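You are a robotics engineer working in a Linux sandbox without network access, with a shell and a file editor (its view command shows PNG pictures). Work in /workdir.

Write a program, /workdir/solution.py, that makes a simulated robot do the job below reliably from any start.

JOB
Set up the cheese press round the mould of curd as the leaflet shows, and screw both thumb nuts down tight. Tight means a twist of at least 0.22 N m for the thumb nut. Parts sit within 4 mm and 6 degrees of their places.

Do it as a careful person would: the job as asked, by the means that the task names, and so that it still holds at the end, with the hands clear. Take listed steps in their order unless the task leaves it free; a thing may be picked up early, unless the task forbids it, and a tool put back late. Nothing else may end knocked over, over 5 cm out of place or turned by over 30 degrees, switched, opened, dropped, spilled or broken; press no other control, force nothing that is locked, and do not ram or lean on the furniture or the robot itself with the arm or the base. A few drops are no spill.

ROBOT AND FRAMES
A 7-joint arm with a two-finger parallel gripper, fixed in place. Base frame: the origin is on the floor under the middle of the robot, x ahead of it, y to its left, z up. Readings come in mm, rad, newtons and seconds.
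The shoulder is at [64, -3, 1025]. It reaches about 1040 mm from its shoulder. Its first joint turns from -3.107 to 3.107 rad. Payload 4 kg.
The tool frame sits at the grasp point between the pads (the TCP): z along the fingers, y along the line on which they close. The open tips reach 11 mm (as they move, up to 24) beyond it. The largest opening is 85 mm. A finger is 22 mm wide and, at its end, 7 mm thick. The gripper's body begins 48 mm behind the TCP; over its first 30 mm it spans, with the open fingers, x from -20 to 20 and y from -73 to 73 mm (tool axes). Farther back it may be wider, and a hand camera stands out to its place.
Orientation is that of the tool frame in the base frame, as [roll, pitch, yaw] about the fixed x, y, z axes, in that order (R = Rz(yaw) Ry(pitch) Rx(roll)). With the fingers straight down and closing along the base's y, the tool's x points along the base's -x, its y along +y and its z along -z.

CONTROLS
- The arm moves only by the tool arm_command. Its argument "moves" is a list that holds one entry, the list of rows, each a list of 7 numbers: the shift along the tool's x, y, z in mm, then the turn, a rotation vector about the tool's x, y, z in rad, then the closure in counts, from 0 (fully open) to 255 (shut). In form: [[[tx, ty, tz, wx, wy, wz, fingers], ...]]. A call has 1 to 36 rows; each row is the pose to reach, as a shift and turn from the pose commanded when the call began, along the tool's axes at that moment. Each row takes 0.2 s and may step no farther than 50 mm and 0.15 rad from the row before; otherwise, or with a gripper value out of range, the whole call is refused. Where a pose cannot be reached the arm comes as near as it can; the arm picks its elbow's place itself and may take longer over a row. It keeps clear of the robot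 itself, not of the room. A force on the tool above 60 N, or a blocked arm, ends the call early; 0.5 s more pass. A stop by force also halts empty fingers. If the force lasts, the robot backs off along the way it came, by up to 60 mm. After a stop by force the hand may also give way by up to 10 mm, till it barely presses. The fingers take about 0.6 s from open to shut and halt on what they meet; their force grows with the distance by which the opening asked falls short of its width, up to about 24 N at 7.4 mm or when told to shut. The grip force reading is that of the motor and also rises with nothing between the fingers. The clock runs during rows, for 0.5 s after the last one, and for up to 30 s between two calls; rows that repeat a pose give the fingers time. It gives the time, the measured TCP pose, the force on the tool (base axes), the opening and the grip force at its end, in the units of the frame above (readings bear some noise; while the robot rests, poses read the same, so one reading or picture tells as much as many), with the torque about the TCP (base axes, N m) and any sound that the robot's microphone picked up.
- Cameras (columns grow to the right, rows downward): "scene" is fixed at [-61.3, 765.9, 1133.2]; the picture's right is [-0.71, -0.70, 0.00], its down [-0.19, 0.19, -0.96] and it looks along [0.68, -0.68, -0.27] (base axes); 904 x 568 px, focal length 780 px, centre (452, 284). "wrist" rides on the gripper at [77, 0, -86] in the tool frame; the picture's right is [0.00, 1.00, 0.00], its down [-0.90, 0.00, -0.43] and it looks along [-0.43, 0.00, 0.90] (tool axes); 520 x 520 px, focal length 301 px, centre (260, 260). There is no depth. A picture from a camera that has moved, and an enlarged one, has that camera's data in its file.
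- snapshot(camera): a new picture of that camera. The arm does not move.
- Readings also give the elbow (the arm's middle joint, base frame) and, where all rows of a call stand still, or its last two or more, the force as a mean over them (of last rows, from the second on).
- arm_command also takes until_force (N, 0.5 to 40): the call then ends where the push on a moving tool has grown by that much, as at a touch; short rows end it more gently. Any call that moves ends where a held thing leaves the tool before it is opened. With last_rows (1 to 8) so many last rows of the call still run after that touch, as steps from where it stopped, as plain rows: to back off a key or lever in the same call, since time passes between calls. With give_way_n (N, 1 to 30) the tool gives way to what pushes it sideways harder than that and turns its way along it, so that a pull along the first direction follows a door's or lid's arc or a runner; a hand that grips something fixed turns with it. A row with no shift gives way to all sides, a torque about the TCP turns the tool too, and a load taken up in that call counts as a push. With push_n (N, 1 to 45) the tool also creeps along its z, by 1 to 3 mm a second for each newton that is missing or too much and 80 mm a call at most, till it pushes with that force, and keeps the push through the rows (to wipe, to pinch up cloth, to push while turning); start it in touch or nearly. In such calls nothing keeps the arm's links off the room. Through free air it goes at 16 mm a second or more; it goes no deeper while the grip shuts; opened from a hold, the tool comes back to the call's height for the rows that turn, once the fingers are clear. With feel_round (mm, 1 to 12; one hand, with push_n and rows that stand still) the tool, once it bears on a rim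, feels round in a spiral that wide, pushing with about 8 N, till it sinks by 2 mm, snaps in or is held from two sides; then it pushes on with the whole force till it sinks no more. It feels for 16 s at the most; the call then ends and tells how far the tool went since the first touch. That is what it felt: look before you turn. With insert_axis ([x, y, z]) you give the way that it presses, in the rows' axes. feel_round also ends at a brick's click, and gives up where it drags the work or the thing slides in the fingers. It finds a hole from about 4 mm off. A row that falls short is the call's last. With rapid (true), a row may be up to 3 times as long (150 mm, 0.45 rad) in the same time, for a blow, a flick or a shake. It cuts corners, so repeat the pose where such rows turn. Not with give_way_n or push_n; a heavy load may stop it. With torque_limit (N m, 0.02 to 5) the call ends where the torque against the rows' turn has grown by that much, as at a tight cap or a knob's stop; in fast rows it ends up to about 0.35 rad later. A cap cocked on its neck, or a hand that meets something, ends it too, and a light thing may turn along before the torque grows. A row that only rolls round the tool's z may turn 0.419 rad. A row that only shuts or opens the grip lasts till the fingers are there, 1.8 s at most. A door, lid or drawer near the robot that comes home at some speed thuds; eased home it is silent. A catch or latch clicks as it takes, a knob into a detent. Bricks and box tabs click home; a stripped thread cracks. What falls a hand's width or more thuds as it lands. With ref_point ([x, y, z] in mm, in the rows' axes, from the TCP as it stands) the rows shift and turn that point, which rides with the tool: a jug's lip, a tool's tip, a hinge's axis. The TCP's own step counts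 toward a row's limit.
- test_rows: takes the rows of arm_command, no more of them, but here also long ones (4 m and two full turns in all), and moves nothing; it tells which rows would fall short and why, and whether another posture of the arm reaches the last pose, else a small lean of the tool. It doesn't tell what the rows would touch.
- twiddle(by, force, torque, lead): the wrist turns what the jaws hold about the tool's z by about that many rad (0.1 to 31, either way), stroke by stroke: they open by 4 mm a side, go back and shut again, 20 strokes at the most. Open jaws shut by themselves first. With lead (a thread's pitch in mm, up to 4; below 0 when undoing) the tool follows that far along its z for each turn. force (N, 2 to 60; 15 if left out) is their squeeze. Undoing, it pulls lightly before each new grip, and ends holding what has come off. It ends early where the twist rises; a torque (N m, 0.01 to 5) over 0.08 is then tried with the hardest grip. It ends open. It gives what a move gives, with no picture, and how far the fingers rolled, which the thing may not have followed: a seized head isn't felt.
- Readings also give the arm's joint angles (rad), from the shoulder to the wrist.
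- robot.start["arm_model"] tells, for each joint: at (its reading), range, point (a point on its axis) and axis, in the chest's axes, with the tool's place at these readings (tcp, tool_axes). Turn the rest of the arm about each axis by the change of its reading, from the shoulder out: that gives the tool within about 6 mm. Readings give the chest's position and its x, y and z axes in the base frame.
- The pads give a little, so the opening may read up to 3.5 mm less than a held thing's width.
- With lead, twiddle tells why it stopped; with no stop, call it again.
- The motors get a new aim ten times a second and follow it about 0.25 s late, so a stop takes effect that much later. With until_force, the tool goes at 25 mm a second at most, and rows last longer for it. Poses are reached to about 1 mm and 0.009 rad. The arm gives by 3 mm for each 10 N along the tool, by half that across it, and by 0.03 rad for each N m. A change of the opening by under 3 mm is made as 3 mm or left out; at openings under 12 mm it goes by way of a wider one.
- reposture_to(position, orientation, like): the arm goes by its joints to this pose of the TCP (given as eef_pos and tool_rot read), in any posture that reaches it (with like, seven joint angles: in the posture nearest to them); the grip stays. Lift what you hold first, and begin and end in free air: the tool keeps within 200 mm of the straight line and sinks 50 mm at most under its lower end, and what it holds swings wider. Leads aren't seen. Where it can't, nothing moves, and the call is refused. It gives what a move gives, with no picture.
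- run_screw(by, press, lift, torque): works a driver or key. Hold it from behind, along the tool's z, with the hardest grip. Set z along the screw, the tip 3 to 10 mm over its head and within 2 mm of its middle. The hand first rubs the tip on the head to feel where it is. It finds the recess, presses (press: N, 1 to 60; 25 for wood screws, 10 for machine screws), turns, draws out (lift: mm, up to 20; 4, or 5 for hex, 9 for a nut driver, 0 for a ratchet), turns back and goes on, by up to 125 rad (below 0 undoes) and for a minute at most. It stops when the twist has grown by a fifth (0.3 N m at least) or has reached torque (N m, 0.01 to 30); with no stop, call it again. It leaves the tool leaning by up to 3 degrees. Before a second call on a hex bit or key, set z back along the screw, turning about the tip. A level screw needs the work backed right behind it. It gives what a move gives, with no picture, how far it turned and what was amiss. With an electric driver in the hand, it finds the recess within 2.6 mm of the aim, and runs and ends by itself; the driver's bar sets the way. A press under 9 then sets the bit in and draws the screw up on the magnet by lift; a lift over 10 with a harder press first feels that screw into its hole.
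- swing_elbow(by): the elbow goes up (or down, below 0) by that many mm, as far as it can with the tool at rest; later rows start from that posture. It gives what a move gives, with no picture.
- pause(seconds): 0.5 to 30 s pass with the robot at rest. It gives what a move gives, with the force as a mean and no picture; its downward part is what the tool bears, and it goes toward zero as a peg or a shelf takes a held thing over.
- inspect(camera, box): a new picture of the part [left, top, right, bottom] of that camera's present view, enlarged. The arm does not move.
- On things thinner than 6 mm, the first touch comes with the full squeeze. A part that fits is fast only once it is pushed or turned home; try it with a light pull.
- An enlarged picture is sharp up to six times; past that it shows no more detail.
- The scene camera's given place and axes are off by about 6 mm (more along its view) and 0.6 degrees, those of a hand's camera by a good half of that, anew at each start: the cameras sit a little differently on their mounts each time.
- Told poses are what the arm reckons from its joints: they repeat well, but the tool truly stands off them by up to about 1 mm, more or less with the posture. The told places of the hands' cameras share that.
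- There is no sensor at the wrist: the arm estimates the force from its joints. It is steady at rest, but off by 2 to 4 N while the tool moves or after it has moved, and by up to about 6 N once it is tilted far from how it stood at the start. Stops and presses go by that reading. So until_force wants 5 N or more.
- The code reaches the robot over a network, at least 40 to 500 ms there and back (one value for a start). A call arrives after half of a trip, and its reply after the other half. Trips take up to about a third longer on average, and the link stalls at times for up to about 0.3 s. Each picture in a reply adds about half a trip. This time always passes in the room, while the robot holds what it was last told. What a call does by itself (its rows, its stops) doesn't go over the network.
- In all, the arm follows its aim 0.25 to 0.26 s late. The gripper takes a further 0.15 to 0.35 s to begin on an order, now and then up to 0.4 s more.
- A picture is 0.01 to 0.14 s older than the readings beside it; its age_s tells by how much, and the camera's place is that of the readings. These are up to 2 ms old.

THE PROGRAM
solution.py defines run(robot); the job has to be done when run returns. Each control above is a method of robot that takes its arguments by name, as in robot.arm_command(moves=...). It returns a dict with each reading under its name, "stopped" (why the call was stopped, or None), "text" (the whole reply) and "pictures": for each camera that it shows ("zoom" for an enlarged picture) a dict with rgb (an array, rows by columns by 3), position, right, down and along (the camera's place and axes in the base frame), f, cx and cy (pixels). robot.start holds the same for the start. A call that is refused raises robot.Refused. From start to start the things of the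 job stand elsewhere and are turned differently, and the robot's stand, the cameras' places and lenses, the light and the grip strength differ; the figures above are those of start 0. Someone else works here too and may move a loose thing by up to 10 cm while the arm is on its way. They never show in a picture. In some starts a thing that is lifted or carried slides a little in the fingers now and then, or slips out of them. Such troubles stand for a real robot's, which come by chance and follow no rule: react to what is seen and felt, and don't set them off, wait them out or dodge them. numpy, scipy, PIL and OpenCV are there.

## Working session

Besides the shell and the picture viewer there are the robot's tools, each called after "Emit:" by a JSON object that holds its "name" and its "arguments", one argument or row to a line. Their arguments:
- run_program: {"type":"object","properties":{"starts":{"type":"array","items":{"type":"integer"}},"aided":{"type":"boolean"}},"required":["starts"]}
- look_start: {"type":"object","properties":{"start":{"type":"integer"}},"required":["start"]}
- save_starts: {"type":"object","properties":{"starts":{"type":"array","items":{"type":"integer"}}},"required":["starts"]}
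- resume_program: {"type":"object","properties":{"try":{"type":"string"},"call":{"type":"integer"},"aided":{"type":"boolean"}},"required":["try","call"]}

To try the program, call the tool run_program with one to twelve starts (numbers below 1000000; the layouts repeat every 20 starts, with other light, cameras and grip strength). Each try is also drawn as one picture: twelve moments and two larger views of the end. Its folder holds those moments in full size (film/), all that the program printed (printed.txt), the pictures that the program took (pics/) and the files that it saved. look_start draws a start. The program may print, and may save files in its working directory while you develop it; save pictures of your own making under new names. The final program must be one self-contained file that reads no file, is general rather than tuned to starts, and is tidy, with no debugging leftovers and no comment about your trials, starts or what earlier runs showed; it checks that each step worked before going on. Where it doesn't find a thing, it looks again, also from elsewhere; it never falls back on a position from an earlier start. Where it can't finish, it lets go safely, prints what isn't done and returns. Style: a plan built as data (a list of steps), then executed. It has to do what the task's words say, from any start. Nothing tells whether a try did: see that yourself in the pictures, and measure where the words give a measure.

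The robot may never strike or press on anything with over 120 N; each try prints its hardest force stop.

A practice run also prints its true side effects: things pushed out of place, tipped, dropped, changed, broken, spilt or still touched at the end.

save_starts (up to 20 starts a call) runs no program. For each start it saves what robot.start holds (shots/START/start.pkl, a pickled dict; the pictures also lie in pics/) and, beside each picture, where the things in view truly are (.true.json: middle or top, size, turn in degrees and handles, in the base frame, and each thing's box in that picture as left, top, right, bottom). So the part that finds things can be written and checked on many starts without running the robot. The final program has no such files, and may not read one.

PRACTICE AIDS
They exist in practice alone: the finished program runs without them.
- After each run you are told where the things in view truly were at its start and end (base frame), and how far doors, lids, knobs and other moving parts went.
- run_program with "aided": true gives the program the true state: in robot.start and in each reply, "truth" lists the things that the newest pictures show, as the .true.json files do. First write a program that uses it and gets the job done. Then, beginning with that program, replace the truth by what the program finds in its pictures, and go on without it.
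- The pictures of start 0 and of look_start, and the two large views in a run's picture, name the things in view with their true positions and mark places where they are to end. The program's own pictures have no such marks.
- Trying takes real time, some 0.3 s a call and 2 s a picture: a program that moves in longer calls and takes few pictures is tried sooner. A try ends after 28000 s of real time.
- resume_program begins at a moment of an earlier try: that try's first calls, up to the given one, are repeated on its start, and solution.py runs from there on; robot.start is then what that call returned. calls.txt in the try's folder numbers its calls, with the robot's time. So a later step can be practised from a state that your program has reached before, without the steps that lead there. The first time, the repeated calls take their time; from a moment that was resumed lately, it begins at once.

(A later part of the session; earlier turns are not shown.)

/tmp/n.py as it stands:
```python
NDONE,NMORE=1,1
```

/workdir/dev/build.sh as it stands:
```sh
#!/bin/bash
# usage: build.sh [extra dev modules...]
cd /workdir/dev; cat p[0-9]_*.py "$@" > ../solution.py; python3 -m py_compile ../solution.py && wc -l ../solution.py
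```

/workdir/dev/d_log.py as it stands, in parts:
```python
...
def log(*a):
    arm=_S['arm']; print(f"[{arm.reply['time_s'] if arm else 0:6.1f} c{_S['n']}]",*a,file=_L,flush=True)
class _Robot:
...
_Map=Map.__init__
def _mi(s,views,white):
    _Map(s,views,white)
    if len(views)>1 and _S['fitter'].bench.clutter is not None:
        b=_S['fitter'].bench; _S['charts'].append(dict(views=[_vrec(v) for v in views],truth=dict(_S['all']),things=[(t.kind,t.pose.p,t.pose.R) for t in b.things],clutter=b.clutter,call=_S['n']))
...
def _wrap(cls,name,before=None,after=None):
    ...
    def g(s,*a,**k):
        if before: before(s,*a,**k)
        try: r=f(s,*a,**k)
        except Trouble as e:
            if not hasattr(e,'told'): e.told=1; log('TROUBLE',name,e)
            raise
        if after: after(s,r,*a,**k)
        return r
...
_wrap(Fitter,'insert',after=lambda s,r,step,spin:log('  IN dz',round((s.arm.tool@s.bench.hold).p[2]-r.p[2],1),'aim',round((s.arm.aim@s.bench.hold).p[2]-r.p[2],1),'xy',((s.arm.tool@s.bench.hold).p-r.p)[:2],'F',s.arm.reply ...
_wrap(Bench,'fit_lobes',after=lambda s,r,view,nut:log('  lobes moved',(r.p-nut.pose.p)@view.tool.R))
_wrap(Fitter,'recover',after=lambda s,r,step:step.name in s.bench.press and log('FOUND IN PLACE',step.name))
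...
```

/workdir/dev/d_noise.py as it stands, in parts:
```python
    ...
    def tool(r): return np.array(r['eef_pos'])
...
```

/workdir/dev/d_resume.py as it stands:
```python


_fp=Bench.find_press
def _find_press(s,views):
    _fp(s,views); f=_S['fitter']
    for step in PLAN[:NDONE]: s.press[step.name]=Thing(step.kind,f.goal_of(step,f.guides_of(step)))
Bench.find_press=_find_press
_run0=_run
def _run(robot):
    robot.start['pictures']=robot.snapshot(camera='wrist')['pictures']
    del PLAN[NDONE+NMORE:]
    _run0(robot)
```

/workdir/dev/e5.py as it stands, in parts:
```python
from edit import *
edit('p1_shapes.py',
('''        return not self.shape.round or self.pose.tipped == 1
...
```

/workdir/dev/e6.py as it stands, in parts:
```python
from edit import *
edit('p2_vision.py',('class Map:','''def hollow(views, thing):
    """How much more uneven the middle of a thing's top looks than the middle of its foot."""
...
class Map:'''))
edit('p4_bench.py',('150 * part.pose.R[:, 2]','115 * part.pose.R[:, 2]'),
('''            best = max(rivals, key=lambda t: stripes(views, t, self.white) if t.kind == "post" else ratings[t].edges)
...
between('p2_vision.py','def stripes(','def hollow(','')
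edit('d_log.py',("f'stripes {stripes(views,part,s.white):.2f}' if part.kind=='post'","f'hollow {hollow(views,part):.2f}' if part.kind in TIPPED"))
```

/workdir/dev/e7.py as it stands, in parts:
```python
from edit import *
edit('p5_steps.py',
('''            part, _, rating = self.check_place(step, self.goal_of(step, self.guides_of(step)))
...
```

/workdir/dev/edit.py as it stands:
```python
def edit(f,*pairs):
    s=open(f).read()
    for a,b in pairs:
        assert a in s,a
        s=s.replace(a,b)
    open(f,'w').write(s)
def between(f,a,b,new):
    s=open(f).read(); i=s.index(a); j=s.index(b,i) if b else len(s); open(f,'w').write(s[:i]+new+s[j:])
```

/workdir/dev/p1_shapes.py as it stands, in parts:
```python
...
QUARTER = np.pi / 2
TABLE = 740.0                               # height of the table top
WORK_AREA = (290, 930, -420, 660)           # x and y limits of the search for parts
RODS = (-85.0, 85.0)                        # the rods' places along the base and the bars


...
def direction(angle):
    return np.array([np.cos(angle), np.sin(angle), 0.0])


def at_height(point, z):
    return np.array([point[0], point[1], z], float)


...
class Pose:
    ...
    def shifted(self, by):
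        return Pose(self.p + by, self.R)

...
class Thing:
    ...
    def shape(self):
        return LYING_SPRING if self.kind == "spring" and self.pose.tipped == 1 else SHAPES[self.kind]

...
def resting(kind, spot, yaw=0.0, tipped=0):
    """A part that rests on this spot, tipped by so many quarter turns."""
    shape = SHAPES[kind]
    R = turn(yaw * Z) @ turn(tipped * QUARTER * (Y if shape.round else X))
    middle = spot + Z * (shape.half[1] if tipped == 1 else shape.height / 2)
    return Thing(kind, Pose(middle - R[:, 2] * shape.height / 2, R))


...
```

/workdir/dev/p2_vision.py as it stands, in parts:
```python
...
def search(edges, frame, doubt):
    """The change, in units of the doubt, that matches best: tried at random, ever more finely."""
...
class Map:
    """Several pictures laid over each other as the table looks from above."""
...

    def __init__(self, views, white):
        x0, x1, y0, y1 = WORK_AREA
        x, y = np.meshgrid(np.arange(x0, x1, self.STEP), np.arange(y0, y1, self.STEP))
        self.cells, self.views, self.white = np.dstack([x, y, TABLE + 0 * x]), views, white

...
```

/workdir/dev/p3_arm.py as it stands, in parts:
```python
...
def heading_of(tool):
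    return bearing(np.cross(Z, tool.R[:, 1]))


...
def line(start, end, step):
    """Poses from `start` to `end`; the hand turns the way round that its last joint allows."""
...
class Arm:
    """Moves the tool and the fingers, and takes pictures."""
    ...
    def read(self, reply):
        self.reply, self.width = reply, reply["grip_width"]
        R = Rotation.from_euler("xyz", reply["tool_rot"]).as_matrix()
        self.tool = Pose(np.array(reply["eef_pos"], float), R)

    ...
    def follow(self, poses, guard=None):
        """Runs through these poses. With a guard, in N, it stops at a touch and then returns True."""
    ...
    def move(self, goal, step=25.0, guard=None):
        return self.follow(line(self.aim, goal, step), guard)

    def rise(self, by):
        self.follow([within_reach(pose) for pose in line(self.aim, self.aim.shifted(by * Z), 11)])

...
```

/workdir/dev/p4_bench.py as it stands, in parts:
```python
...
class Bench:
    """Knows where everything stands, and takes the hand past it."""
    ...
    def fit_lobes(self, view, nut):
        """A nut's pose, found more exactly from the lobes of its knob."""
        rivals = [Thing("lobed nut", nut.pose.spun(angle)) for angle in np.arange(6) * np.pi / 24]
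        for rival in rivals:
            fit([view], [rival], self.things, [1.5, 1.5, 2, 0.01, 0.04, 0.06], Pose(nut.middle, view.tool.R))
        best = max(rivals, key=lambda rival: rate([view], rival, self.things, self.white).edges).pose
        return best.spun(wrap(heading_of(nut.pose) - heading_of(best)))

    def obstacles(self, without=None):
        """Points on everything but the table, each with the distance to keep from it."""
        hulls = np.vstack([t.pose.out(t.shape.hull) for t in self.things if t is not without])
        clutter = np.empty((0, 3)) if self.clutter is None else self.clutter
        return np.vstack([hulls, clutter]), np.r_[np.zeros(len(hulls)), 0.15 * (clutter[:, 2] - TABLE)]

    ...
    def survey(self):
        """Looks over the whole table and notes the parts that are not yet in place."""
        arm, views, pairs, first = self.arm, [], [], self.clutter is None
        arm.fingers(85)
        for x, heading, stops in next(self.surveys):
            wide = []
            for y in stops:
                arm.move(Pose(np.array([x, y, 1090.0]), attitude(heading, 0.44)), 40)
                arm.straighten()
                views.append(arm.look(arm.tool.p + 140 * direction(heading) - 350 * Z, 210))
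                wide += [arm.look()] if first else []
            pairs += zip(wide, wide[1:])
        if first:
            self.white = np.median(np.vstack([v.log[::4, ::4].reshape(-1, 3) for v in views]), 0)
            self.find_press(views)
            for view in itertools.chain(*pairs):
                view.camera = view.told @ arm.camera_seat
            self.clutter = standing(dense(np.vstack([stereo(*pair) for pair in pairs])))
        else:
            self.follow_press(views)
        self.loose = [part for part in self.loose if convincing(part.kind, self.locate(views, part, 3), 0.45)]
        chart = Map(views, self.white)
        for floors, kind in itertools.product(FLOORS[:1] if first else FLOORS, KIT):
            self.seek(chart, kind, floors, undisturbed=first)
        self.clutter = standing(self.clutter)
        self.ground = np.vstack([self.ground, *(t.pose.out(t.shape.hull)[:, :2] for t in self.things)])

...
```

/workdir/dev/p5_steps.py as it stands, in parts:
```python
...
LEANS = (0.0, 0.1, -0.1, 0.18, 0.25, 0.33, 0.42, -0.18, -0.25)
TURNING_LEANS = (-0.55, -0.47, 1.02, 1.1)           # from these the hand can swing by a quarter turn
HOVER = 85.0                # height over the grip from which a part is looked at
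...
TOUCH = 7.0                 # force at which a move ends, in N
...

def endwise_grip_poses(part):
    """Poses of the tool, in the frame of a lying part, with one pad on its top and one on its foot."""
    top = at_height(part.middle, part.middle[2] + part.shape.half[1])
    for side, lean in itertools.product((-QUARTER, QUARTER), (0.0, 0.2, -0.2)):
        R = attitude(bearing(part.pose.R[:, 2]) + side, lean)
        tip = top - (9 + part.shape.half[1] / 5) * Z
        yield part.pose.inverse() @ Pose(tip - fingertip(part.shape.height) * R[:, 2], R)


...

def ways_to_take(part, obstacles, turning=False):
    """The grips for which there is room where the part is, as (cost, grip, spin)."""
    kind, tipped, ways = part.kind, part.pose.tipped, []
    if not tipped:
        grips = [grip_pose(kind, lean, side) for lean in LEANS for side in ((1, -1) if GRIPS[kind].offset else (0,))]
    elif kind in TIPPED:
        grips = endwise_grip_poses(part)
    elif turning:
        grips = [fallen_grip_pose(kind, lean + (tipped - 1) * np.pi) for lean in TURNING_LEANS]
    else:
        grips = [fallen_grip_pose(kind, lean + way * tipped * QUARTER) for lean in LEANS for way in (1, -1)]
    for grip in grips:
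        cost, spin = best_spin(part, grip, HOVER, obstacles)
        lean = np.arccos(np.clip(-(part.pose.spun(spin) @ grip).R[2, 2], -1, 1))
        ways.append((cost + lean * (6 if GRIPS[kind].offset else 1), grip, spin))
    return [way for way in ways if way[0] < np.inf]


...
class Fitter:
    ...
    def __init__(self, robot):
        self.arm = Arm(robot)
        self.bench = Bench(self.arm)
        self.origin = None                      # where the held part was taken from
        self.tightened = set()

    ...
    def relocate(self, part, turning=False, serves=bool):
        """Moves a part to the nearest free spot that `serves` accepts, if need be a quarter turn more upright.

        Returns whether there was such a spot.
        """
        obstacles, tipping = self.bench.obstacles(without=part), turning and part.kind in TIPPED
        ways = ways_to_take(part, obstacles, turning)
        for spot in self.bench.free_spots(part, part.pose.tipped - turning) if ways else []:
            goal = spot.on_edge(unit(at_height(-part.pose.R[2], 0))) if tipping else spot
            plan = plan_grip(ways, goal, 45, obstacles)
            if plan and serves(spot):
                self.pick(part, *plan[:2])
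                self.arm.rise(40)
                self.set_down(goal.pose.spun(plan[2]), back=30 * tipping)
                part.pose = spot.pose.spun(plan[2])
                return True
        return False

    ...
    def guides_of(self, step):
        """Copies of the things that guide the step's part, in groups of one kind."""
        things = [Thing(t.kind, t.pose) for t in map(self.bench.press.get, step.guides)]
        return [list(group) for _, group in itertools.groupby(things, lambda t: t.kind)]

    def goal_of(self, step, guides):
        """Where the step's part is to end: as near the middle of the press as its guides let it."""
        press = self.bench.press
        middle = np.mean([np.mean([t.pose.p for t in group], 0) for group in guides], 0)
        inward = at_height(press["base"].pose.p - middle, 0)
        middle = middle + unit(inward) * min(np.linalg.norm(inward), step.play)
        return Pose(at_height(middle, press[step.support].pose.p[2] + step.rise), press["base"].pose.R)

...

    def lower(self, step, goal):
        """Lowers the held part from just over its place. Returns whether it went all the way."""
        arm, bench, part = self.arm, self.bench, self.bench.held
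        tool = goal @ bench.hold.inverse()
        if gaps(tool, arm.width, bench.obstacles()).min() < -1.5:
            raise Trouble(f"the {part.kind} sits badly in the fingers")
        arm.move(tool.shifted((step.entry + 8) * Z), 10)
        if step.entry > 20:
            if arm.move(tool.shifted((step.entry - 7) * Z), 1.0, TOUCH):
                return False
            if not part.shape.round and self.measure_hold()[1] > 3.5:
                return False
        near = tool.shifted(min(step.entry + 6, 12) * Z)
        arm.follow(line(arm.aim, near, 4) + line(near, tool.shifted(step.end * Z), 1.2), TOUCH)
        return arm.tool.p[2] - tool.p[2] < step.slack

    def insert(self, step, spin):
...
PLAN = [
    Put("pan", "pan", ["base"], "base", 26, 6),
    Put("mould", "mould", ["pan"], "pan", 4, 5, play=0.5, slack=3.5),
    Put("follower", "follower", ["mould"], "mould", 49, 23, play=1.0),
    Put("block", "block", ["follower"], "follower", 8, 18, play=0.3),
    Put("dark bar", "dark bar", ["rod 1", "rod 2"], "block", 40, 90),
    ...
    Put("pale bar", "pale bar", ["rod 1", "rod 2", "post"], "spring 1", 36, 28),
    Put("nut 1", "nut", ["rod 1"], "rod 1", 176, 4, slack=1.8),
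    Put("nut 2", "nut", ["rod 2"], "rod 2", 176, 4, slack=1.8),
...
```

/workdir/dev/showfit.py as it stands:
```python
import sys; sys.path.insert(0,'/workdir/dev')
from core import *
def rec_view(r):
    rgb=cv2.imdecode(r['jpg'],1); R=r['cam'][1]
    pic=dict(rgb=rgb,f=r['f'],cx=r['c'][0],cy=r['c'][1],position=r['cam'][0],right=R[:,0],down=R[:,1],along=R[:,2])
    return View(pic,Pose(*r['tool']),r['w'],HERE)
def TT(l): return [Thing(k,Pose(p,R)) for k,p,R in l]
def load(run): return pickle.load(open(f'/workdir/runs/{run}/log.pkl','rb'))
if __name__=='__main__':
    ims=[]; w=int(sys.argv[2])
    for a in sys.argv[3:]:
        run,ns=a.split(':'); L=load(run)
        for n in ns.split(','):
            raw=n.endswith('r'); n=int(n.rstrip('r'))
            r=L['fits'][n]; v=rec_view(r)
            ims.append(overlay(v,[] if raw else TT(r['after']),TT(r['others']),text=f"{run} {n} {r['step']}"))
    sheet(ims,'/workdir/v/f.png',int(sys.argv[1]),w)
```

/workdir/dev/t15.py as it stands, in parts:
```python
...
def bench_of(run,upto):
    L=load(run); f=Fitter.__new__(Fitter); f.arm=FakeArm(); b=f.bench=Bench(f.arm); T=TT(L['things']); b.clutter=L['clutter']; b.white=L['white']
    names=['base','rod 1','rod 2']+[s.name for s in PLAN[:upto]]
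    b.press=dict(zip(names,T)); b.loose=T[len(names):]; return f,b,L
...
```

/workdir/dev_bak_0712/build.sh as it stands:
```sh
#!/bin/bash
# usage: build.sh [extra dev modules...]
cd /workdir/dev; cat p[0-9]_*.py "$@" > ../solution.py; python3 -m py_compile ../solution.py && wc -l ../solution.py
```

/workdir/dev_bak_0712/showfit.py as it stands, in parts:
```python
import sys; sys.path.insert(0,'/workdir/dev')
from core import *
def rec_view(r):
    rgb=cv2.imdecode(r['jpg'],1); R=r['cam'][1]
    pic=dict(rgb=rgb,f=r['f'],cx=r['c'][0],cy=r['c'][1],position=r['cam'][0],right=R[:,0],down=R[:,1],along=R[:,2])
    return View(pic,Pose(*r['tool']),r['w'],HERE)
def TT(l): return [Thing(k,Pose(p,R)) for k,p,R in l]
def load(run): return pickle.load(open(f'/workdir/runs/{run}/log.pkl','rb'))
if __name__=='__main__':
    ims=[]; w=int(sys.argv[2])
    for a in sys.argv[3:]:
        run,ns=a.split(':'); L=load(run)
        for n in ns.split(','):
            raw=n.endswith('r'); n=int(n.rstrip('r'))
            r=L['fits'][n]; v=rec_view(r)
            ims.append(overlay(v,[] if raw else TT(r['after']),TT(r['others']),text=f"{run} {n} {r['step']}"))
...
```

```bash
cd /workdir/dev; cat > d_touch.py <<'E'

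def run(robot):
    robot.start['pictures']=robot.snapshot(camera='wrist')['pictures']
    arm=Arm(robot); arm.opening=0.0; top=arm.aim; out=open('touch.txt','w')
    h=direction(heading_of(top)); s=top.R[:,1]
    offs=[(0,0),(0,6),(0,0),(0,-6),(0,6),(6,0),(-6,0)]+[(a,b) for a in(-1.2,-.6,0,.6,1.2) for b in(-1.2,-.6,0,.6,1.2)]+[(0,6),(0,-6)]
    for a,b in offs:
        p=top.shifted(a*h+b*s); arm.move(p); arm.move(p.shifted(-4*Z))
        t=arm.move(p.shifted(-16*Z),1.2,TOUCH); z0=arm.tool.p[2]; f0=arm.reply['wrist_force']; a0=arm.aim.p[2]
        arm.move(Pose(at_height(arm.aim.p,z0-1.5),arm.aim.R)); z1=arm.tool.p[2]
        d=arm.tool.p-top.p
        print(a,b,t,'z',round(z0,1),f0[2],'repush',round(z1,1),arm.reply['wrist_force'],'xy',round(d@h,1),round(d@s,1),arm.width,file=out,flush=True)
        arm.move(p.shifted(-3*Z),3)
E
./build.sh d_touch.py
```

```text
1472 ../solution.py
```

Emit:
{"name": "resume_program", "arguments": {
  "try": "035_start67",
  "call": 823
}}

```text
start 67: the program ran to its end; ended at 1545 s after 171 calls; force stops 0; side effects: press nut1 is still touched; picture: runs/036_start67/film.png
truly, at the start (base frame, mm): cheese press base middle [663.0, 281.0, 848.0], turned -93.0 degrees; gauge post middle [696.0, 54.0, 782.0], turned -63.0 degrees; whey pan middle [703.0, 514.0, 749.0], turned -25.0 degrees; cheese mould middle [482.0, 443.0, 776.0], turned -7.0 degrees; follower disc middle [738.0, -34.0, 753.0], turned -64.0 degrees; pusher block middle [526.0, -67.0, 760.0], turned -126.0 degrees; dark press bar middle [419.0, 222.0, 749.0], turned -92.0 degrees; pale top bar middle [507.0, 189.0, 748.0], turned -92.0 degrees; brass spring seat middle [645.0, -144.0, 745.0], turned -66.0 degrees; coil spring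 middle [633.0, 20.0, 758.0], turned 9.0 degrees; brass spring seat middle [776.0, 159.0, 745.0], turned -7.0 degrees; coil spring middle [698.0, 121.0, 758.0], turned 48.0 degrees; thumb nut middle [581.0, 107.0, 750.0], turned 60.0 degrees; thumb nut middle [448.0, 27.0, 750.0], turned 140.0 degrees
truly, at the end (base frame, mm): cheese press base middle [663.0, 281.0, 848.0], turned -93.0 degrees; gauge post middle [663.0, 283.0, 917.0], turned -37.0 degrees; whey pan middle [663.0, 282.0, 775.0], turned -6.0 degrees; cheese mould middle [663.0, 283.0, 806.0], turned 37.0 degrees; follower disc middle [664.0, 283.0, 832.0], turned -87.0 degrees; pusher block middle [664.0, 283.0, 847.0], turned -95.0 degrees; dark press bar middle [663.0, 282.0, 876.0], turned -93.0 degrees; pale top bar middle [663.0, 282.0, 939.0], turned -93.0 degrees; brass spring seat middle [667.0, 367.0, 890.0], turned -116.0 degrees; coil spring middle [667.0, 367.0, 913.0], turned 7.0 degrees; brass spring seat middle [659.0, 197.0, 890.0], turned 175.0 degrees; coil spring middle [658.0, 198.0, 913.0], turned 13.0 degrees; thumb nut middle [659.0, 197.0, 964.0], turned 101.0 degrees; thumb nut middle [665.0, 372.0, 974.0], turned 73.0 degrees; leaflet middle [924.0, 266.0, 873.0], turned -92.0 degrees
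truly, parts that move: green mailer tuck flap turns from 90 (shut) to 0 (open) degrees: -0 at the start, -0 to -0 on the way, -0 at the end; green mailer right lid wing turns from 90 (shut) to 0 (open) degrees: 0 at the start, 0 to 0 on the way, 0 at the end
```

```bash
cd /workdir; cat runs/036_start67/touch.txt
```

```text
0 0 True z 990.5 1.4 repush 990.5 [-1.5, 0.2, 3.2] xy -0.0 -0.0 35.2
0 6 True z 990.7 1.6 repush 990.7 [-1.1, 0.0, 3.0] xy 0.2 5.9 35.2
0 0 True z 989.5 0.8 repush 989.8 [-1.6, -2.2, 3.1] xy 0.2 -0.3 35.2
0 -6 True z 990.9 1.1 repush 990.9 [-1.0, -0.1, 2.7] xy 0.2 -6.7 35.2
0 6 True z 990.8 2.7 repush 990.9 [-2.1, 0.2, 5.0] xy -0.2 5.8 35.2
6 0 True z 990.2 2.2 repush 990.2 [-2.1, 0.8, 4.8] xy 5.9 -0.6 35.2
-6 0 True z 991.4 2.8 repush 991.3 [-2.6, -0.1, 4.8] xy -5.5 -0.0 35.2
-1.2 -1.2 True z 990.9 3.1 repush 991.0 [-1.9, -0.5, 4.2] xy -0.8 -1.6 35.2
-1.2 -0.6 True z 991.2 1.3 repush 991.2 [-0.3, -0.5, 4.0] xy -1.3 -0.6 35.2
-1.2 0 True z 991.1 2.7 repush 991.1 [-2.5, -0.2, 4.7] xy -1.2 -0.5 35.2
-1.2 0.6 True z 992.5 2.3 repush 989.5 [-1.2, 0.3, 1.9] xy -0.9 0.6 34.8
-1.2 1.2 False z 987.7 7.1 repush 987.7 [-1.8, 0.6, 5.8] xy -0.9 0.4 34.8
-0.6 -1.2 True z 990.5 3.3 repush 990.5 [-1.1, 0.1, 5.5] xy -0.8 -1.2 34.8
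-0.6 -0.6 False z 987.5 7.2 repush 987.5 [-1.6, -3.1, 6.0] xy -1.1 0.2 34.8
-0.6 0 False z 987.5 4.9 repush 987.5 [-1.9, -0.7, 5.1] xy -1.1 0.4 34.8
-0.6 0.6 False z 987.6 6.3 repush 987.6 [-3.0, -1.2, 5.9] xy -1.3 -0.0 34.8
-0.6 1.2 False z 987.4 7.3 repush 987.3 [-2.3, 1.1, 6.1] xy -1.3 0.1 34.8
0 -1.2 True z 990.4 3.0 repush 990.4 [-1.0, -0.5, 5.2] xy 0.0 -1.9 34.8
0 -0.6 True z 990.3 3.0 repush 990.3 [-0.9, -0.7, 4.0] xy -0.3 -0.6 34.8
0 0 False z 987.6 5.7 repush 987.6 [-3.2, -2.9, 4.5] xy -0.7 0.2 34.8
0 0.6 True z 990.1 1.9 repush 990.1 [-1.3, -0.8, 3.1] xy -0.3 0.9 34.8
0 1.2 True z 990.2 2.2 repush 990.6 [-0.4, -0.3, 4.4] xy 1.3 1.2 34.8
0.6 -1.2 True z 990.3 1.9 repush 990.3 [-1.2, 0.3, 4.1] xy 0.7 -1.3 34.8
0.6 -0.6 True z 990.5 1.9 repush 990.5 [-1.5, -0.7, 3.8] xy 0.2 -0.6 34.8
0.6 0 True z 990.4 1.9 repush 990.4 [-1.0, 0.0, 3.2] xy 1.0 -0.4 34.8
0.6 0.6 True z 990.3 3.1 repush 990.3 [-2.5, -0.6, 5.1] xy 1.0 0.8 34.8
0.6 1.2 False z 990.6 9.1 repush 990.6 [-1.2, 0.2, 5.2] xy 1.1 1.3 34.8
1.2 -1.2 True z 990.4 2.5 repush 990.4 [-0.8, 0.8, 4.1] xy 1.4 -1.9 34.8
1.2 -0.6 True z 990.6 2.9 repush 990.6 [-1.8, 0.6, 4.4] xy 1.1 -0.9 34.8
1.2 0 False z 990.5 9.1 repush 990.5 [-0.6, 0.8, 5.2] xy 1.1 -0.0 34.8
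1.2 0.6 True z 990.5 3.1 repush 990.5 [-1.4, 0.9, 5.3] xy 1.3 0.6 34.8
1.2 1.2 True z 990.5 2.7 repush 990.5 [-0.2, -0.2, 4.8] xy 1.4 1.0 34.8
0 6 True z 990.5 2.6 repush 990.6 [-1.0, -0.3, 4.3] xy -0.0 6.4 34.8
0 -6 True z 990.3 2.5 repush 990.4 [-1.0, -0.3, 4.9] xy 0.2 -6.2 34.8
```

```bash
cd /workdir/dev; cat core.py | head -30; cat > t57.py <<'E'
from showfit import *
import glob,os
from t15 import bench_of
rows=[]
for d in sorted(glob.glob('/workdir/runs/03[15]_start*')):
    run=os.path.basename(d); L=load(run); seen=set()
    b=Bench(None); b.white=L['white']
    for n,r in enumerate(L['fits']):
        if r['who']=='measure_hold' and r['group'][0][0]=='nut' and r['step'] not in seen:
            seen.add(r['step']); v=rec_view(r); t0=TT(r['group'])[0]; t1=TT(r['after'])[0]; b.loose=TT(r['others'])
            p2=b.fit_lobes(v,t1); tool=Pose(*r['tool']); h=direction(heading_of(tool))
            f=lambda p:(np.degrees(np.arcsin((p.R[:,2]-t0.pose.R[:,2])@h)),(p.p-t0.pose.p)@h,(p.p-t0.pose.p)@tool.R[:,1],(p.p-t0.pose.p)[2])
            rows.append((np.arcsin(tool.R[:,2]@h),*f(t1.pose),*f(p2),run[4:]+':'+str(n)))
for r in sorted(rows): print('lean %5.2f | tilt %5.1f foot %5.1f %5.1f z %5.1f | tilt %5.1f foot %5.1f %5.1f z %5.1f %s'%r)
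E
python3 t57.py
```

```text
import glob
for f in sorted(glob.glob('/workdir/dev/p[0-9]_*.py')): exec(compile(open(f).read(),f,'exec'))
import data,vis,pickle,time
from sheet import sheet
def mkview(c,w=85,tool=None,seat=HERE):
    R=np.array([c['right'],c['down'],c['along']]).T
    if tool is None:
        al=np.array([-.4305,0,.9026]); ri=np.array([0,1.,0]); M=Pose(np.array([76.7,0,-86.4]),np.array([ri,np.cross(al,ri),al]).T)
        tool=Pose(c['position'],R)@M.inverse()
    return View(c,tool,w,seat)
NAMES={'dark':'dark bar','pale':'pale bar'}
def true_things(s):
    out=[]
    for k,v in data.truth(s).items():
        k=NAMES.get(k,k)
        if k in SHAPES:
            for t in v: out.append(Thing(k,Pose(at_height(t['centre'],740),turn(Z*np.radians(t['yaw'])))))
    return out
def overlay(v,things,others=(),scale=1,text=''):
    im=cv2.resize(v.rgb[:,:,::-1].copy(),None,fx=scale,fy=scale,interpolation=cv2.INTER_CUBIC)
    for t in things:
        P,T=v.edges_of([t],[*things,*others])
        for q in v.project(P): cv2.circle(im,tuple(np.int32((q*scale-.5)*16)),int(14*max(1,scale*.6)),(0,255,0),-1,cv2.LINE_AA,4)
    if text: cv2.putText(im,text,(3,18*scale),0,.6*scale,(0,255,255),scale)
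    return im
np.set_printoptions(precision=2,suppress=True,linewidth=170)
lean -0.10 | tilt  -0.9 foot   1.8  -0.6 z   1.4 | tilt  -0.7 foot   1.3  -0.6 z   1.0 start62:150
lean -0.10 | tilt  -1.7 foot   0.4  -1.0 z   1.2 | tilt  -1.4 foot   0.0  -1.0 z   0.9 start56:82
lean -0.10 | tilt  -0.1 foot   0.1   0.3 z  -0.1 | tilt   0.2 foot   0.3   0.3 z   0.0 start73:82
lean -0.10 | tilt   0.5 foot  -0.8  -0.0 z   0.4 | tilt   0.3 foot  -0.2   0.0 z   0.7 start53:127
lean -0.00 | tilt  -0.8 foot   0.2   0.6 z   1.4 | tilt  -0.9 foot  -0.1   0.6 z   1.0 start52:86
lean -0.00 | tilt  -1.6 foot   0.6   1.1 z   0.9 | tilt  -1.5 foot   0.3   1.1 z   0.9 start73:89
lean -0.00 | tilt  -0.9 foot   0.2   1.1 z   1.3 | tilt  -1.0 foot  -0.2   1.2 z   0.6 start63:86
lean -0.00 | tilt  -0.9 foot   0.7   0.1 z   0.3 | tilt  -0.2 foot   0.4   0.1 z   0.2 start59:90
lean -0.00 | tilt  -2.1 foot   1.2  -0.6 z   1.8 | tilt  -1.2 foot   0.5  -0.6 z   1.3 start68:82
lean -0.00 | tilt  -0.1 foot  -0.3   0.4 z  -0.4 | tilt  -0.5 foot  -0.2   0.5 z  -0.6 start67:108
lean -0.00 | tilt  -0.7 foot   0.7   1.7 z   0.4 | tilt  -0.5 foot   0.7   1.7 z   0.3 start61:82
lean -0.00 | tilt   0.1 foot   0.3   0.8 z   0.3 | tilt   0.1 foot   0.4   0.8 z   0.1 start58:86
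lean -0.00 | tilt  -0.9 foot   0.6   0.3 z   0.0 | tilt   0.1 foot   0.5   0.2 z   0.0 start69:90
lean -0.00 | tilt  -0.1 foot   0.2   0.3 z   0.6 | tilt  -0.0 foot   0.0   0.3 z   0.4 start71:99
lean  0.00 | tilt  -0.2 foot   1.2   0.6 z   1.3 | tilt  -0.4 foot   1.0   0.7 z   0.7 start70:90
lean  0.00 | tilt  -0.6 foot  -0.5   1.0 z   0.3 | tilt  -0.4 foot  -0.7   1.1 z  -0.2 start55:82
lean  0.00 | tilt  -0.7 foot   1.7  -1.0 z   1.5 | tilt  -1.0 foot   1.7  -1.1 z   1.4 start65:82
lean  0.00 | tilt  -0.4 foot   0.6  -1.0 z   0.4 | tilt  -0.2 foot   0.8  -1.0 z   0.5 start62:216
lean  0.00 | tilt  -1.4 foot  -0.0  -0.7 z   1.5 | tilt  -0.9 foot  -0.3  -0.6 z   1.1 start75:90
lean  0.00 | tilt  -0.8 foot   1.1  -0.1 z   0.6 | tilt  -0.7 foot   0.9  -0.0 z   0.4 start70:97
lean  0.00 | tilt  -2.2 foot   2.6  -0.1 z   1.9 | tilt  -2.3 foot   1.8   0.1 z   1.0 start60:99
lean  0.10 | tilt  -1.9 foot   0.7  -0.6 z   0.6 | tilt  -1.4 foot   0.5  -0.6 z   0.2 start59:232
lean  0.10 | tilt  -1.9 foot   1.3  -0.9 z   1.4 | tilt  -2.0 foot   1.0  -0.7 z   0.9 start71:106
lean  0.10 | tilt  -0.6 foot   0.7   0.4 z   1.3 | tilt  -0.7 foot   0.5   0.5 z   1.0 start68:89
lean  0.10 | tilt  -0.9 foot   1.7   1.1 z   0.3 | tilt  -0.7 foot   2.0   1.2 z   0.6 start64:82
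lean  0.11 | tilt  -1.0 foot   0.3   1.3 z   0.4 | tilt  -0.5 foot  -0.0   1.4 z  -0.2 start54:82
lean  0.18 | tilt   0.6 foot   0.7  -1.5 z   1.9 | tilt   0.5 foot   1.0  -1.3 z   2.1 start65:89
lean  0.18 | tilt  -1.5 foot   0.8  -0.0 z   1.8 | tilt  -1.7 foot   0.6   0.1 z   1.3 start63:126
lean  0.19 | tilt  -0.3 foot  -0.9   1.2 z   2.6 | tilt  -0.6 foot  -0.8   1.2 z   2.1 start64:89
lean  0.25 | tilt  -0.5 foot  -1.5   0.1 z  -1.3 | tilt  -0.4 foot  -1.2   0.6 z  -0.8 start54:110
lean  0.25 | tilt  -2.2 foot   1.9  -0.8 z   3.5 | tilt  -2.3 foot   1.4  -0.7 z   2.2 start75:97
lean  0.25 | tilt   2.7 foot  -1.8  -0.3 z  -1.8 | tilt   1.9 foot  -1.4  -0.3 z  -2.4 start67:115
lean  0.42 | tilt   1.8 foot   0.4  -0.6 z   1.8 | tilt   1.2 foot   0.2  -0.9 z   0.4 start69:97
```

```bash
cd /workdir; cat > dev/slips.py <<'E'
import glob,re,sys
for d in sorted(glob.glob('/workdir/runs/0*_start*')):
    if len(sys.argv)>1 and d.split('/')[-1][:3] not in sys.argv[1:]: continue
    try: L=open(d+'/log.txt').read().split('\n')
    except: continue
    step='';at=''
    for i,l in enumerate(L):
        if '== ' in l: step=l.split('== ')[1]
        if 'grip lean' in l: at=l.split(' at ')[-1] if ' at ' in l else ''
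        if 'left the tool' in l and 'TROUBLE' not in l:
            z=re.search(r'pose is *\[([^]]*)\]',l)[1]
            nxt=next((x for x in L[i+1:] if 'grip lean' in x or 'not found' in x or 'FOUND IN' in x or 'cannot' in x),'')
            print(d.split('/')[-1],step,'from',at,'slip',z,'->',nxt.split(']',1)[-1].strip()[-42:])
E
python3 dev/slips.py; cat dev/t30.py | head -20
```

```text
012_start1 pan from [695.8 534.7] slip 700.9, 475.0, 862.3 -> rip lean 0.3 roll 0.6 0.6 at [688.4 527.7]
012_start1 pan from [688.4 527.7] slip 629.8, 537.2, 861.1 -> 
022_start24 seat 1 from [607.3   7.1] slip 602.8, -2.8, 922.8 -> grip lean 0.42 roll 1.1 at [516.5 -15.2]
022_start24 spring 1 from [518.3 112.9] slip 517.3, 110.5, 917.1 -> grip lean 0.1 roll 0.5 at [518.2 114.1]
022_start25 block from [ 539.1 -162.4] slip 557.2, -89.0, 1044.5 -> TROUBLE put the block was not found
022_start27 pale bar from [508.1 188.1] slip 508.1, 185.8, 990.9 -> grip lean 0.1 roll 1.2 at [512.0 188.7]
022_start32 seat 2 from [ 658.1 -227.2] slip 639.0, -156.2, 1020.2 -> grip lean 0.42 roll 0.8 at [ 656.2 -183.9]
022_start33 pan from [599.3 536.3] slip 546.5, 505.4, 909.7 -> grip lean 0.0 roll 1.3 at [593.6 533.8]
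022_start33 nut 2 from [491.6 -43.0] slip 491.2, -42.4, 1017.0 -> TROUBLE put the nut 2 was not found
022_start36 block from [ 765.3 -119.6] slip 761.0, -117.4, 973.8 -> TROUBLE put the block was not found
024_start5 stand block 1 [ 536.4 -158.2  760.0] from [ 516.4 -158.3] slip 541.4, -158.3, 817.7 ->  -0.47 roll -1.3 tipped 1 at [583.9   2.0]
025_start40 dark bar from [438.6 156.6] slip 437.0, 154.8, 1018.3 -> TROUBLE put the dark bar was not found
025_start42 seat 2 from [ 450.1 -155.6] slip 444.2, -165.7, 773.8 -> 0.42 roll -1.2 tipped 0 at [ 453.2 -149.5]
025_start44 spring 2 from [744.9 -97.8] slip 704.8, 77.6, 1033.2 -> 
025_start46 seat 1 from [548.3 -84.7] slip 545.2, -74.1, 776.4 -> n 0.42 roll -1.2 tipped 0 at [562.0 -87.2]
025_start46 seat 1 from [562.0 -87.2] slip 560.2, -77.6, 934.7 -> n 0.42 roll -0.9 tipped 0 at [563.1 -82.9]
025_start46 seat 1 from [563.1 -82.9] slip 558.1, -73.1, 777.4 -> n 0.42 roll -1.2 tipped 0 at [558.6 -88.7]
025_start46 seat 2 from [ 484.1 -138.4] slip 555.6, 27.5, 1020.9 -> an 0.42 roll 1.1 tipped 0 at [560.5 -18.1]
025_start47 seat 2 from [ 645.0 -144.0] slip 639.5, 356.1, 1062.6 -> TROUBLE put the seat 2 was not found
025_start50 post from [ 610.0 -226.8] slip 595.6, -16.4, 1066.8 ->  -0.47 roll -1.0 tipped 1 at [603.3 -64.8]
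025_start50 seat 1 from [ 425.2 -104.7] slip 424.2, -95.9, 864.8 -> an 0.42 roll 1.3 tipped 0 at [436.4 -77.1]
031_start57 mould from [546.4 348.3] slip 516.1, 379.5, 1067.6 -> TROUBLE put the mould was not found
031_start58 block from [698.0  -7.1] slip 697.2, -7.2, 917.5 -> ean 0.0 roll 0.1 tipped 0 at [731.8 -94.0]
031_start59 pan from [682.5 289.6] slip 630.6, 319.4, 1009.6 -> ean 0.0 roll 0.5 tipped 0 at [683.2 293.8]
031_start59 seat 2 from [ 762.0 -190.4] slip 760.3, -188.6, 879.5 -> 0.25 roll -0.8 tipped 0 at [ 755.9 -189.9]
031_start63 nut 2 from [ 759.5 -172.3] slip 701.0, -148.2, 1031.5 ->  -0.47 roll -1.4 tipped 2 at [683.7 -81.3]
031_start63 nut 2 from [692.4 -93.8] slip 689.5, -92.3, 948.8 ->  1.02 roll 0.2 tipped 2 at [ 882.9 -166.0]
035_start66 block from [ 765.8 -142.3] slip 745.1, -139.8, 1046.9 -> TROUBLE put the block cannot be reached
035_start67 mould from [482.4 443.8] slip 452.7, 475.0, 984.7 -> ean 0.0 roll 0.1 tipped 0 at [436.7 437.6]
035_start67 follower from [738.3 -34.3] slip 738.0, -34.6, 930.5 -> ean 0.0 roll 0.1 tipped 0 at [739.3 -35.1]
035_start67 block from [526.8 -67.0] slip 526.8, -68.0, 1044.6 ->  -0.47 roll -0.1 tipped 1 at [478.0 -58.1]
035_start67 block from [478.0 -58.1] slip 495.2, -67.5, 818.6 -> an 1.02 roll 0.5 tipped 1 at [558.9 -63.2]
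035_start67 seat 1 from [777.0 159.7] slip 775.1, 157.8, 915.1 -> an 0.1 roll -0.2 tipped 0 at [759.8 174.7]
035_start67 seat 2 from [ 645.6 -144.4] slip 643.7, -146.3, 876.0 ->  0.33 roll 0.8 tipped 0 at [ 644.6 -146.0]
035_start71 pale bar from [493.3 155.6] slip 493.2, 155.3, 943.7 -> ean 0.0 roll 0.8 tipped 0 at [452.2 164.6]
035_start72 block from [ 461.4 -131.1] slip 462.2, -131.4, 931.0 -> TROUBLE put the block was not found
035_start74 dark bar from [463.5 361.1] slip 463.6, 357.6, 892.3 -> TROUBLE put the dark bar was not found
035_start75 pan from [636.5 512.2] slip 584.5, 480.6, 874.1 -> ean 0.0 roll 1.4 tipped 0 at [634.7 507.2]
035_start75 dark bar from [399.6 308.2] slip 399.9, 305.9, 862.5 -> ean 0.1 roll 0.8 tipped 0 at [409.5 308.3]
from t15 import *
TR={'023_start0':[('post',420,-274),('spring',442,-126)],'023_start2':[('post',516,-225),('spring',546,-366)],'023_start5':[('spring',488,-8),('nut',527,-14)],'023_start8':[('post',481,-186),('spring',453,61),('nut',514,-62)]}
def chart_of(run,k=-1):
    L=load(run); c=L['charts'][k]; b=Bench(FakeArm()); b.white=L['white']; b.clutter=c['clutter']; T=TT(c['things']); b.press=dict(zip(('base','rod 1','rod 2'),T)); b.loose=T[3:]
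    return b,Map([rec_view(r) for r in c['views']],b.white)
def crop(v,p,r=45,things=()):
    im=overlay(v,things,(),3) if things else cv2.resize(v.rgb[:,:,::-1].copy(),None,fx=3,fy=3,interpolation=cv2.INTER_CUBIC)
    c=np.int32(v.project(p)*3); h=int(r/v.pixel(p)*3); im=cv2.copyMakeBorder(im,h,h,h,h,0); return cv2.resize(im[c[1]:c[1]+2*h,c[0]:c[0]+2*h],(200,200))
if __name__=='__main__':
  ims=[]
  for run,l in TR.items():
    b,ch=chart_of(run)
    for kind,x,y in l:
        t0=time.time(); G=[g for g in ch.guesses(kind,40,1) if b.has_room(g)]; t1=time.time()-t0
        d=[np.hypot(g.middle[0]-x,g.middle[1]-y) for g in G]; k=int(np.argmin(d))
        R=[b.locate(ch.views,g,5) for g in G[:7]]; r=b.locate(ch.views,G[k],5)
        print(run,kind,'rank',k,'d %.0f'%d[k],'%.2f/%.2f'%r[:2],'others',['%.2f/%.2f'%q[:2] for q in R],'%.1fs'%t1)
        if kind!='post':
            p=np.array([x,y,749.]); V=sorted((v for v in ch.views if v.sees(p[None],[])[0]),key=lambda v:np.linalg.norm(v.project(p)-260))
            ims+=[crop(V[0],p),crop(V[min(1,len(V)-1)],p,things=[G[k]])]
```

```bash
cd /workdir/dev; cp -r /workdir/dev /workdir/dev_bak_0940 2>/dev/null; python3 - <<'E'
from edit import *
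edit('p1_shapes.py',
("""WORK_AREA = (290, 930, -420, 660)           # x and y limits of the search for parts
""","""WORK_AREA = (290, 930, -420, 660)           # x and y limits of the search for parts
WIDE_AREA = (290, 1020, -560, 660)          # and for those that may have rolled away
"""))
edit('p2_vision.py',
("""    def __init__(self, views, white):
        x0, x1, y0, y1 = WORK_AREA
""","""    def __init__(self, views, white, area=WORK_AREA):
        x0, x1, y0, y1 = area
"""))
edit('p4_bench.py',
("chart = Map(views, self.white)\n","chart = Map(views, self.white, WORK_AREA if first else WIDE_AREA)\n"))
edit('p5_steps.py',
("""TURNING_LEANS =""","""FAR_LEANS = (0.55, 0.7, 0.85)                       # to fetch a part from far away
TURNING_LEANS ="""),
("def endwise_grip_poses(part):","def endwise_grip_poses(part, leans):"),
("itertools.product((-QUARTER, QUARTER), (0.0, 0.2, -0.2)):","itertools.product((-QUARTER, QUARTER), leans):"),
("def ways_to_take(part, obstacles, turning=False):","def ways_to_take(part, obstacles, turning=False, leans=LEANS):"),
("for lean in LEANS for side in","for lean in leans for side in"),
("grips = endwise_grip_poses(part)\n","grips = endwise_grip_poses(part, leans)\n"),
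("""for lean in LEANS for way in (1, -1)]
""","""for lean in leans for way in (1, -1)]
        grips += endwise_grip_poses(part, leans) if kind == "block" else []
"""),
("ways = ways_to_take(part, obstacles, turning)\n","ways = ways_to_take(part, obstacles, turning, LEANS + FAR_LEANS)\n"),
('''    def lower(self, step, goal):''','''    def descend(self, step, tool):
        """Lowers the hand to this pose, or till the part touches. Returns by how much it falls short."""
        arm, near = self.arm, tool.shifted(min(step.entry + 6, 12) * Z)
        arm.follow(line(arm.aim, near, 4) + line(near, tool.shifted(step.end * Z), 1.2), TOUCH)
        return arm.tool.p[2] - tool.p[2]

    def feel_tip(self, step, tool):
        """How far a nut falls short of its place when it stands on the rod's tip, with its hole aside."""
        aside = tool.shifted(6 * tool.R[:, 1])
        self.arm.move(aside.shifted((step.entry + 8) * Z), 10)
        short = self.descend(step, aside)
        self.arm.rise(9)
        return short

    def lower(self, step, goal):'''),
('''        arm.move(tool.shifted((step.entry + 8) * Z), 10)
        if step.entry > 20:''','''        slack = min(self.feel_tip(step, tool) - 1.8, step.slack) if step.kind == "nut" else step.slack
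        arm.move(tool.shifted((step.entry + 8) * Z), 10)
        if step.entry > 20:'''),
('''        near = tool.shifted(min(step.entry + 6, 12) * Z)
        arm.follow(line(arm.aim, near, 4) + line(near, tool.shifted(step.end * Z), 1.2), TOUCH)
        return arm.tool.p[2] - tool.p[2] < step.slack
''','''        return self.descend(step, tool) < slack
'''),
("176, 4, slack=1.8)","176, 4, slack=3.0)"),
)
edit('d_log.py',("def _mi(s,views,white):\n    _Map(s,views,white)","def _mi(s,views,white,*a):\n    _Map(s,views,white,*a)"),
("_wrap(Bench,'fit_lobes'","_wrap(Fitter,'descend',after=lambda s,r,step,tool:step.kind=='nut' and log('  short',round(r,1)))\n_wrap(Bench,'fit_lobes'"))
E
cat > t58.py <<'E'
from t15 import *
import collections
f,b,L=bench_of('035_start66',3); step=PLAN[3]; goal=Thing('block',f.goal_of(step,f.guides_of(step)))
b.ground=np.vstack([t.pose.out(t.shape.hull)[:,:2] for t in b.things if t.kind!='block']+[[[700,-150]]])
part=[t for t in b.loose if t.kind=='block'][0]; ob=b.obstacles(without=part); b.clutter=np.empty((0,3)); ob0=b.obstacles(without=part)
for kind in ('block','seat','nut','spring','post','follower'):
  for tipped,yaw in ((0,0),(1,0),(1,.8),(1,1.57)):
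    if tipped and kind=='follower': continue
    out=[]
    for x in range(760,1061,30):
        p=resting(kind,np.array([x,-145,740.]),yaw-0.17,tipped); t0=time.time()
        w=ways_to_take(p,ob0,False,LEANS+FAR_LEANS); out.append(len(w))
    print(kind,tipped,yaw,out,'%.1fs'%(time.time()-t0))
w=ways_to_take(part,ob,False,LEANS+FAR_LEANS); print([(round(c,2),round(np.arcsin(g.R[0,2]),2)) for c,g,s in w])
E
python3 t58.py
```

```text
block 0 0 [11, 10, 6, 5, 4, 3, 2, 2, 1, 0, 0] 0.0s
block 1 0 [6, 5, 5, 3, 2, 1, 1, 1, 1, 0, 0] 0.0s
block 1 0.8 [22, 18, 9, 7, 4, 2, 0, 0, 0, 0, 0] 0.0s
block 1 1.57 [13, 5, 4, 3, 2, 1, 2, 1, 1, 0, 0] 0.0s
seat 0 0 [12, 10, 7, 5, 4, 3, 2, 2, 1, 0, 0] 0.0s
seat 1 0 [6, 5, 4, 3, 2, 1, 2, 1, 0, 0, 0] 0.0s
seat 1 0.8 [13, 9, 5, 4, 3, 2, 0, 0, 0, 0, 0] 0.0s
seat 1 1.57 [8, 0, 0, 0, 0, 0, 0, 0, 0, 0, 0] 0.0s
nut 0 0 [12, 10, 7, 5, 4, 3, 2, 2, 1, 0, 0] 0.0s
nut 1 0 [5, 5, 4, 3, 2, 1, 2, 1, 1, 0, 0] 0.0s
nut 1 0.8 [11, 9, 5, 4, 3, 1, 0, 0, 0, 0, 0] 0.0s
nut 1 1.57 [8, 0, 0, 0, 0, 0, 0, 0, 0, 0, 0] 0.0s
spring 0 0 [11, 10, 6, 5, 4, 3, 3, 2, 1, 0, 0] 0.0s
spring 1 0 [6, 5, 5, 3, 2, 1, 2, 1, 1, 0, 0] 0.0s
spring 1 0.8 [13, 9, 5, 4, 2, 1, 0, 0, 0, 0, 0] 0.0s
spring 1 1.57 [8, 0, 0, 0, 0, 0, 0, 0, 0, 0, 0] 0.0s
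post 0 0 [11, 8, 6, 5, 4, 3, 2, 2, 1, 0, 0] 0.0s
post 1 0 [6, 5, 5, 3, 2, 1, 2, 1, 1, 0, 0] 0.0s
post 1 0.8 [13, 9, 5, 4, 2, 1, 0, 0, 0, 0, 0] 0.0s
post 1 1.57 [8, 0, 0, 0, 0, 0, 0, 0, 0, 0, 0] 0.0s
follower 0 0 [11, 10, 7, 5, 4, 3, 2, 2, 1, 0, 0] 0.0s
[(np.float64(0.82), np.float64(0.55)), (np.float64(0.88), np.float64(0.7)), (np.float64(1.16), np.float64(0.85))]
```

```bash
cd /workdir/dev; echo "NDONE,NMORE=3,1" > /tmp/n.py; ./build.sh d_log.py d_resume.py /tmp/n.py
```

```text
1580 ../solution.py
```

Emit:
{"name": "resume_program", "arguments": {
  "try": "035_start66",
  "call": 164
}}

```text
start 66: the program ran to its end; ended at 403 s after 115 calls; force stops 0; side effects: none; picture: runs/037_start66/film.png
truly, at the start (base frame, mm): cheese press base middle [706.0, 161.0, 848.0], turned 103.0 degrees; gauge post middle [637.0, -108.0, 782.0], turned -104.0 degrees; whey pan middle [725.0, 402.0, 749.0], turned -86.0 degrees; cheese mould middle [535.0, 410.0, 776.0], turned -180.0 degrees; follower disc middle [762.0, -43.0, 753.0], turned -96.0 degrees; pusher block middle [765.0, -142.0, 760.0], turned -46.0 degrees; dark press bar middle [505.0, 81.0, 749.0], turned -86.0 degrees; pale top bar middle [562.0, 150.0, 748.0], turned -90.0 degrees; brass spring seat middle [548.0, -84.0, 745.0], turned -138.0 degrees; coil spring middle [452.0, 15.0, 758.0], turned -155.0 degrees; brass spring seat middle [484.0, -138.0, 745.0], turned 175.0 degrees; coil spring middle [742.0, -251.0, 758.0], turned 3.0 degrees; thumb nut middle [628.0, -41.0, 750.0], turned 145.0 degrees; thumb nut middle [571.0, -157.0, 750.0], turned 88.0 degrees
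truly, at the end (base frame, mm): cheese press base middle [706.0, 161.0, 848.0], turned 103.0 degrees; gauge post middle [637.0, -108.0, 782.0], turned -104.0 degrees; whey pan middle [706.0, 162.0, 775.0], turned -118.0 degrees; cheese mould middle [706.0, 162.0, 806.0], turned -106.0 degrees; follower disc middle [707.0, 161.0, 832.0], turned -37.0 degrees; pusher block middle [706.0, 162.0, 847.0], turned -71.0 degrees; dark press bar middle [505.0, 81.0, 749.0], turned -86.0 degrees; pale top bar middle [562.0, 150.0, 748.0], turned -90.0 degrees; brass spring seat middle [548.0, -84.0, 745.0], turned -138.0 degrees; coil spring middle [452.0, 15.0, 758.0], turned -155.0 degrees; brass spring seat middle [484.0, -138.0, 745.0], turned 175.0 degrees; coil spring middle [742.0, -251.0, 758.0], turned 3.0 degrees; thumb nut middle [628.0, -41.0, 750.0], turned 145.0 degrees; thumb nut middle [571.0, -157.0, 750.0], turned 88.0 degrees
truly, parts that move: green mailer right inner wall turns from 90 (shut) to 0 (open) degrees: 0 at the start, 0 to 0 on the way, 0 at the end
The press is set up and both nuts are tight.
```

```bash
cd /workdir/dev; grep -vE "fit#" ../runs/037_start66/log.txt | cut -c1-140 | tail -12; echo "NDONE,NMORE=12,2" > /tmp/n.py; ./build.sh d_log.py d_resume.py /tmp/n.py
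```

```text
[ 253.3 c5]    reposture_to [-1.279, 0.316, -0.175, 1.436, -0.367, 1.215, 1.211] []
[ 270.5 c22]    reposture_to [1.03, 0.065, 0.035, 1.745, 0.407, 1.119, -1.136] []
[ 298.8 c55]    reposture_to [0.11, 0.51, 0.339, 1.147, 0.276, 1.449, -1.443] []
[ 317.9 c68] survey 10 clutter 1210 missing []
[ 317.9 c68] FOUND IN PLACE pan
[ 317.9 c68] == block
[ 317.9 c68]   grip lean 0.7 roll 0.4 tipped 0 at [ 912.8 -145.5]
[ 356.6 c82]   set down at [ 887.8 -145.5  740.0]
[ 363.7 c88]   grip lean 0.42 roll 0.2 tipped 0 at [ 887.8 -145.5]
[ 392.8 c107]   IN dz 1.2 aim -3.2 xy [0.4 0.5] F [-2.2, 1.6, 4.3] w 39.6
[ 403.3 c115] real 123
1580 ../solution.py
```

Emit:
{"name": "resume_program", "arguments": {
  "try": "035_start67",
  "call": 805
}}

```text
start 67: the program ran to its end; ended at 2022 s after 236 calls; force stops 0; side effects: none; picture: runs/038_start67/film.png
truly, at the start (base frame, mm): cheese press base middle [663.0, 281.0, 848.0], turned -93.0 degrees; gauge post middle [696.0, 54.0, 782.0], turned -63.0 degrees; whey pan middle [703.0, 514.0, 749.0], turned -25.0 degrees; cheese mould middle [482.0, 443.0, 776.0], turned -7.0 degrees; follower disc middle [738.0, -34.0, 753.0], turned -64.0 degrees; pusher block middle [526.0, -67.0, 760.0], turned -126.0 degrees; dark press bar middle [419.0, 222.0, 749.0], turned -92.0 degrees; pale top bar middle [507.0, 189.0, 748.0], turned -92.0 degrees; brass spring seat middle [645.0, -144.0, 745.0], turned -66.0 degrees; coil spring middle [633.0, 20.0, 758.0], turned 9.0 degrees; brass spring seat middle [776.0, 159.0, 745.0], turned -7.0 degrees; coil spring middle [698.0, 121.0, 758.0], turned 48.0 degrees; thumb nut middle [581.0, 107.0, 750.0], turned 60.0 degrees; thumb nut middle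 [448.0, 27.0, 750.0], turned 140.0 degrees
truly, at the end (base frame, mm): cheese press base middle [662.0, 281.0, 848.0], turned -92.0 degrees; gauge post middle [662.0, 282.0, 917.0], turned -36.0 degrees; whey pan middle [662.0, 282.0, 775.0], turned -4.0 degrees; cheese mould middle [662.0, 282.0, 805.0], turned 38.0 degrees; follower disc middle [662.0, 282.0, 831.0], turned -86.0 degrees; pusher block middle [662.0, 283.0, 846.0], turned -93.0 degrees; dark press bar middle [662.0, 282.0, 875.0], turned -92.0 degrees; pale top bar middle [662.0, 281.0, 938.0], turned -92.0 degrees; brass spring seat middle [664.0, 367.0, 889.0], turned -115.0 degrees; coil spring middle [664.0, 366.0, 912.0], turned 8.0 degrees; brass spring seat middle [660.0, 197.0, 889.0], turned 176.0 degrees; coil spring middle [659.0, 198.0, 911.0], turned 14.0 degrees; thumb nut middle [659.0, 196.0, 955.0], turned 149.0 degrees; thumb nut middle [664.0, 366.0, 956.0], turned 78.0 degrees
truly, parts that move: green mailer tuck flap turns from 90 (shut) to 0 (open) degrees: -0 at the start, -0 to -0 on the way, -0 at the end; green mailer right lid wing turns from 90 (shut) to 0 (open) degrees: 0 at the start, 0 to 0 on the way, 0 at the end
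The press is set up and both nuts are tight.
```

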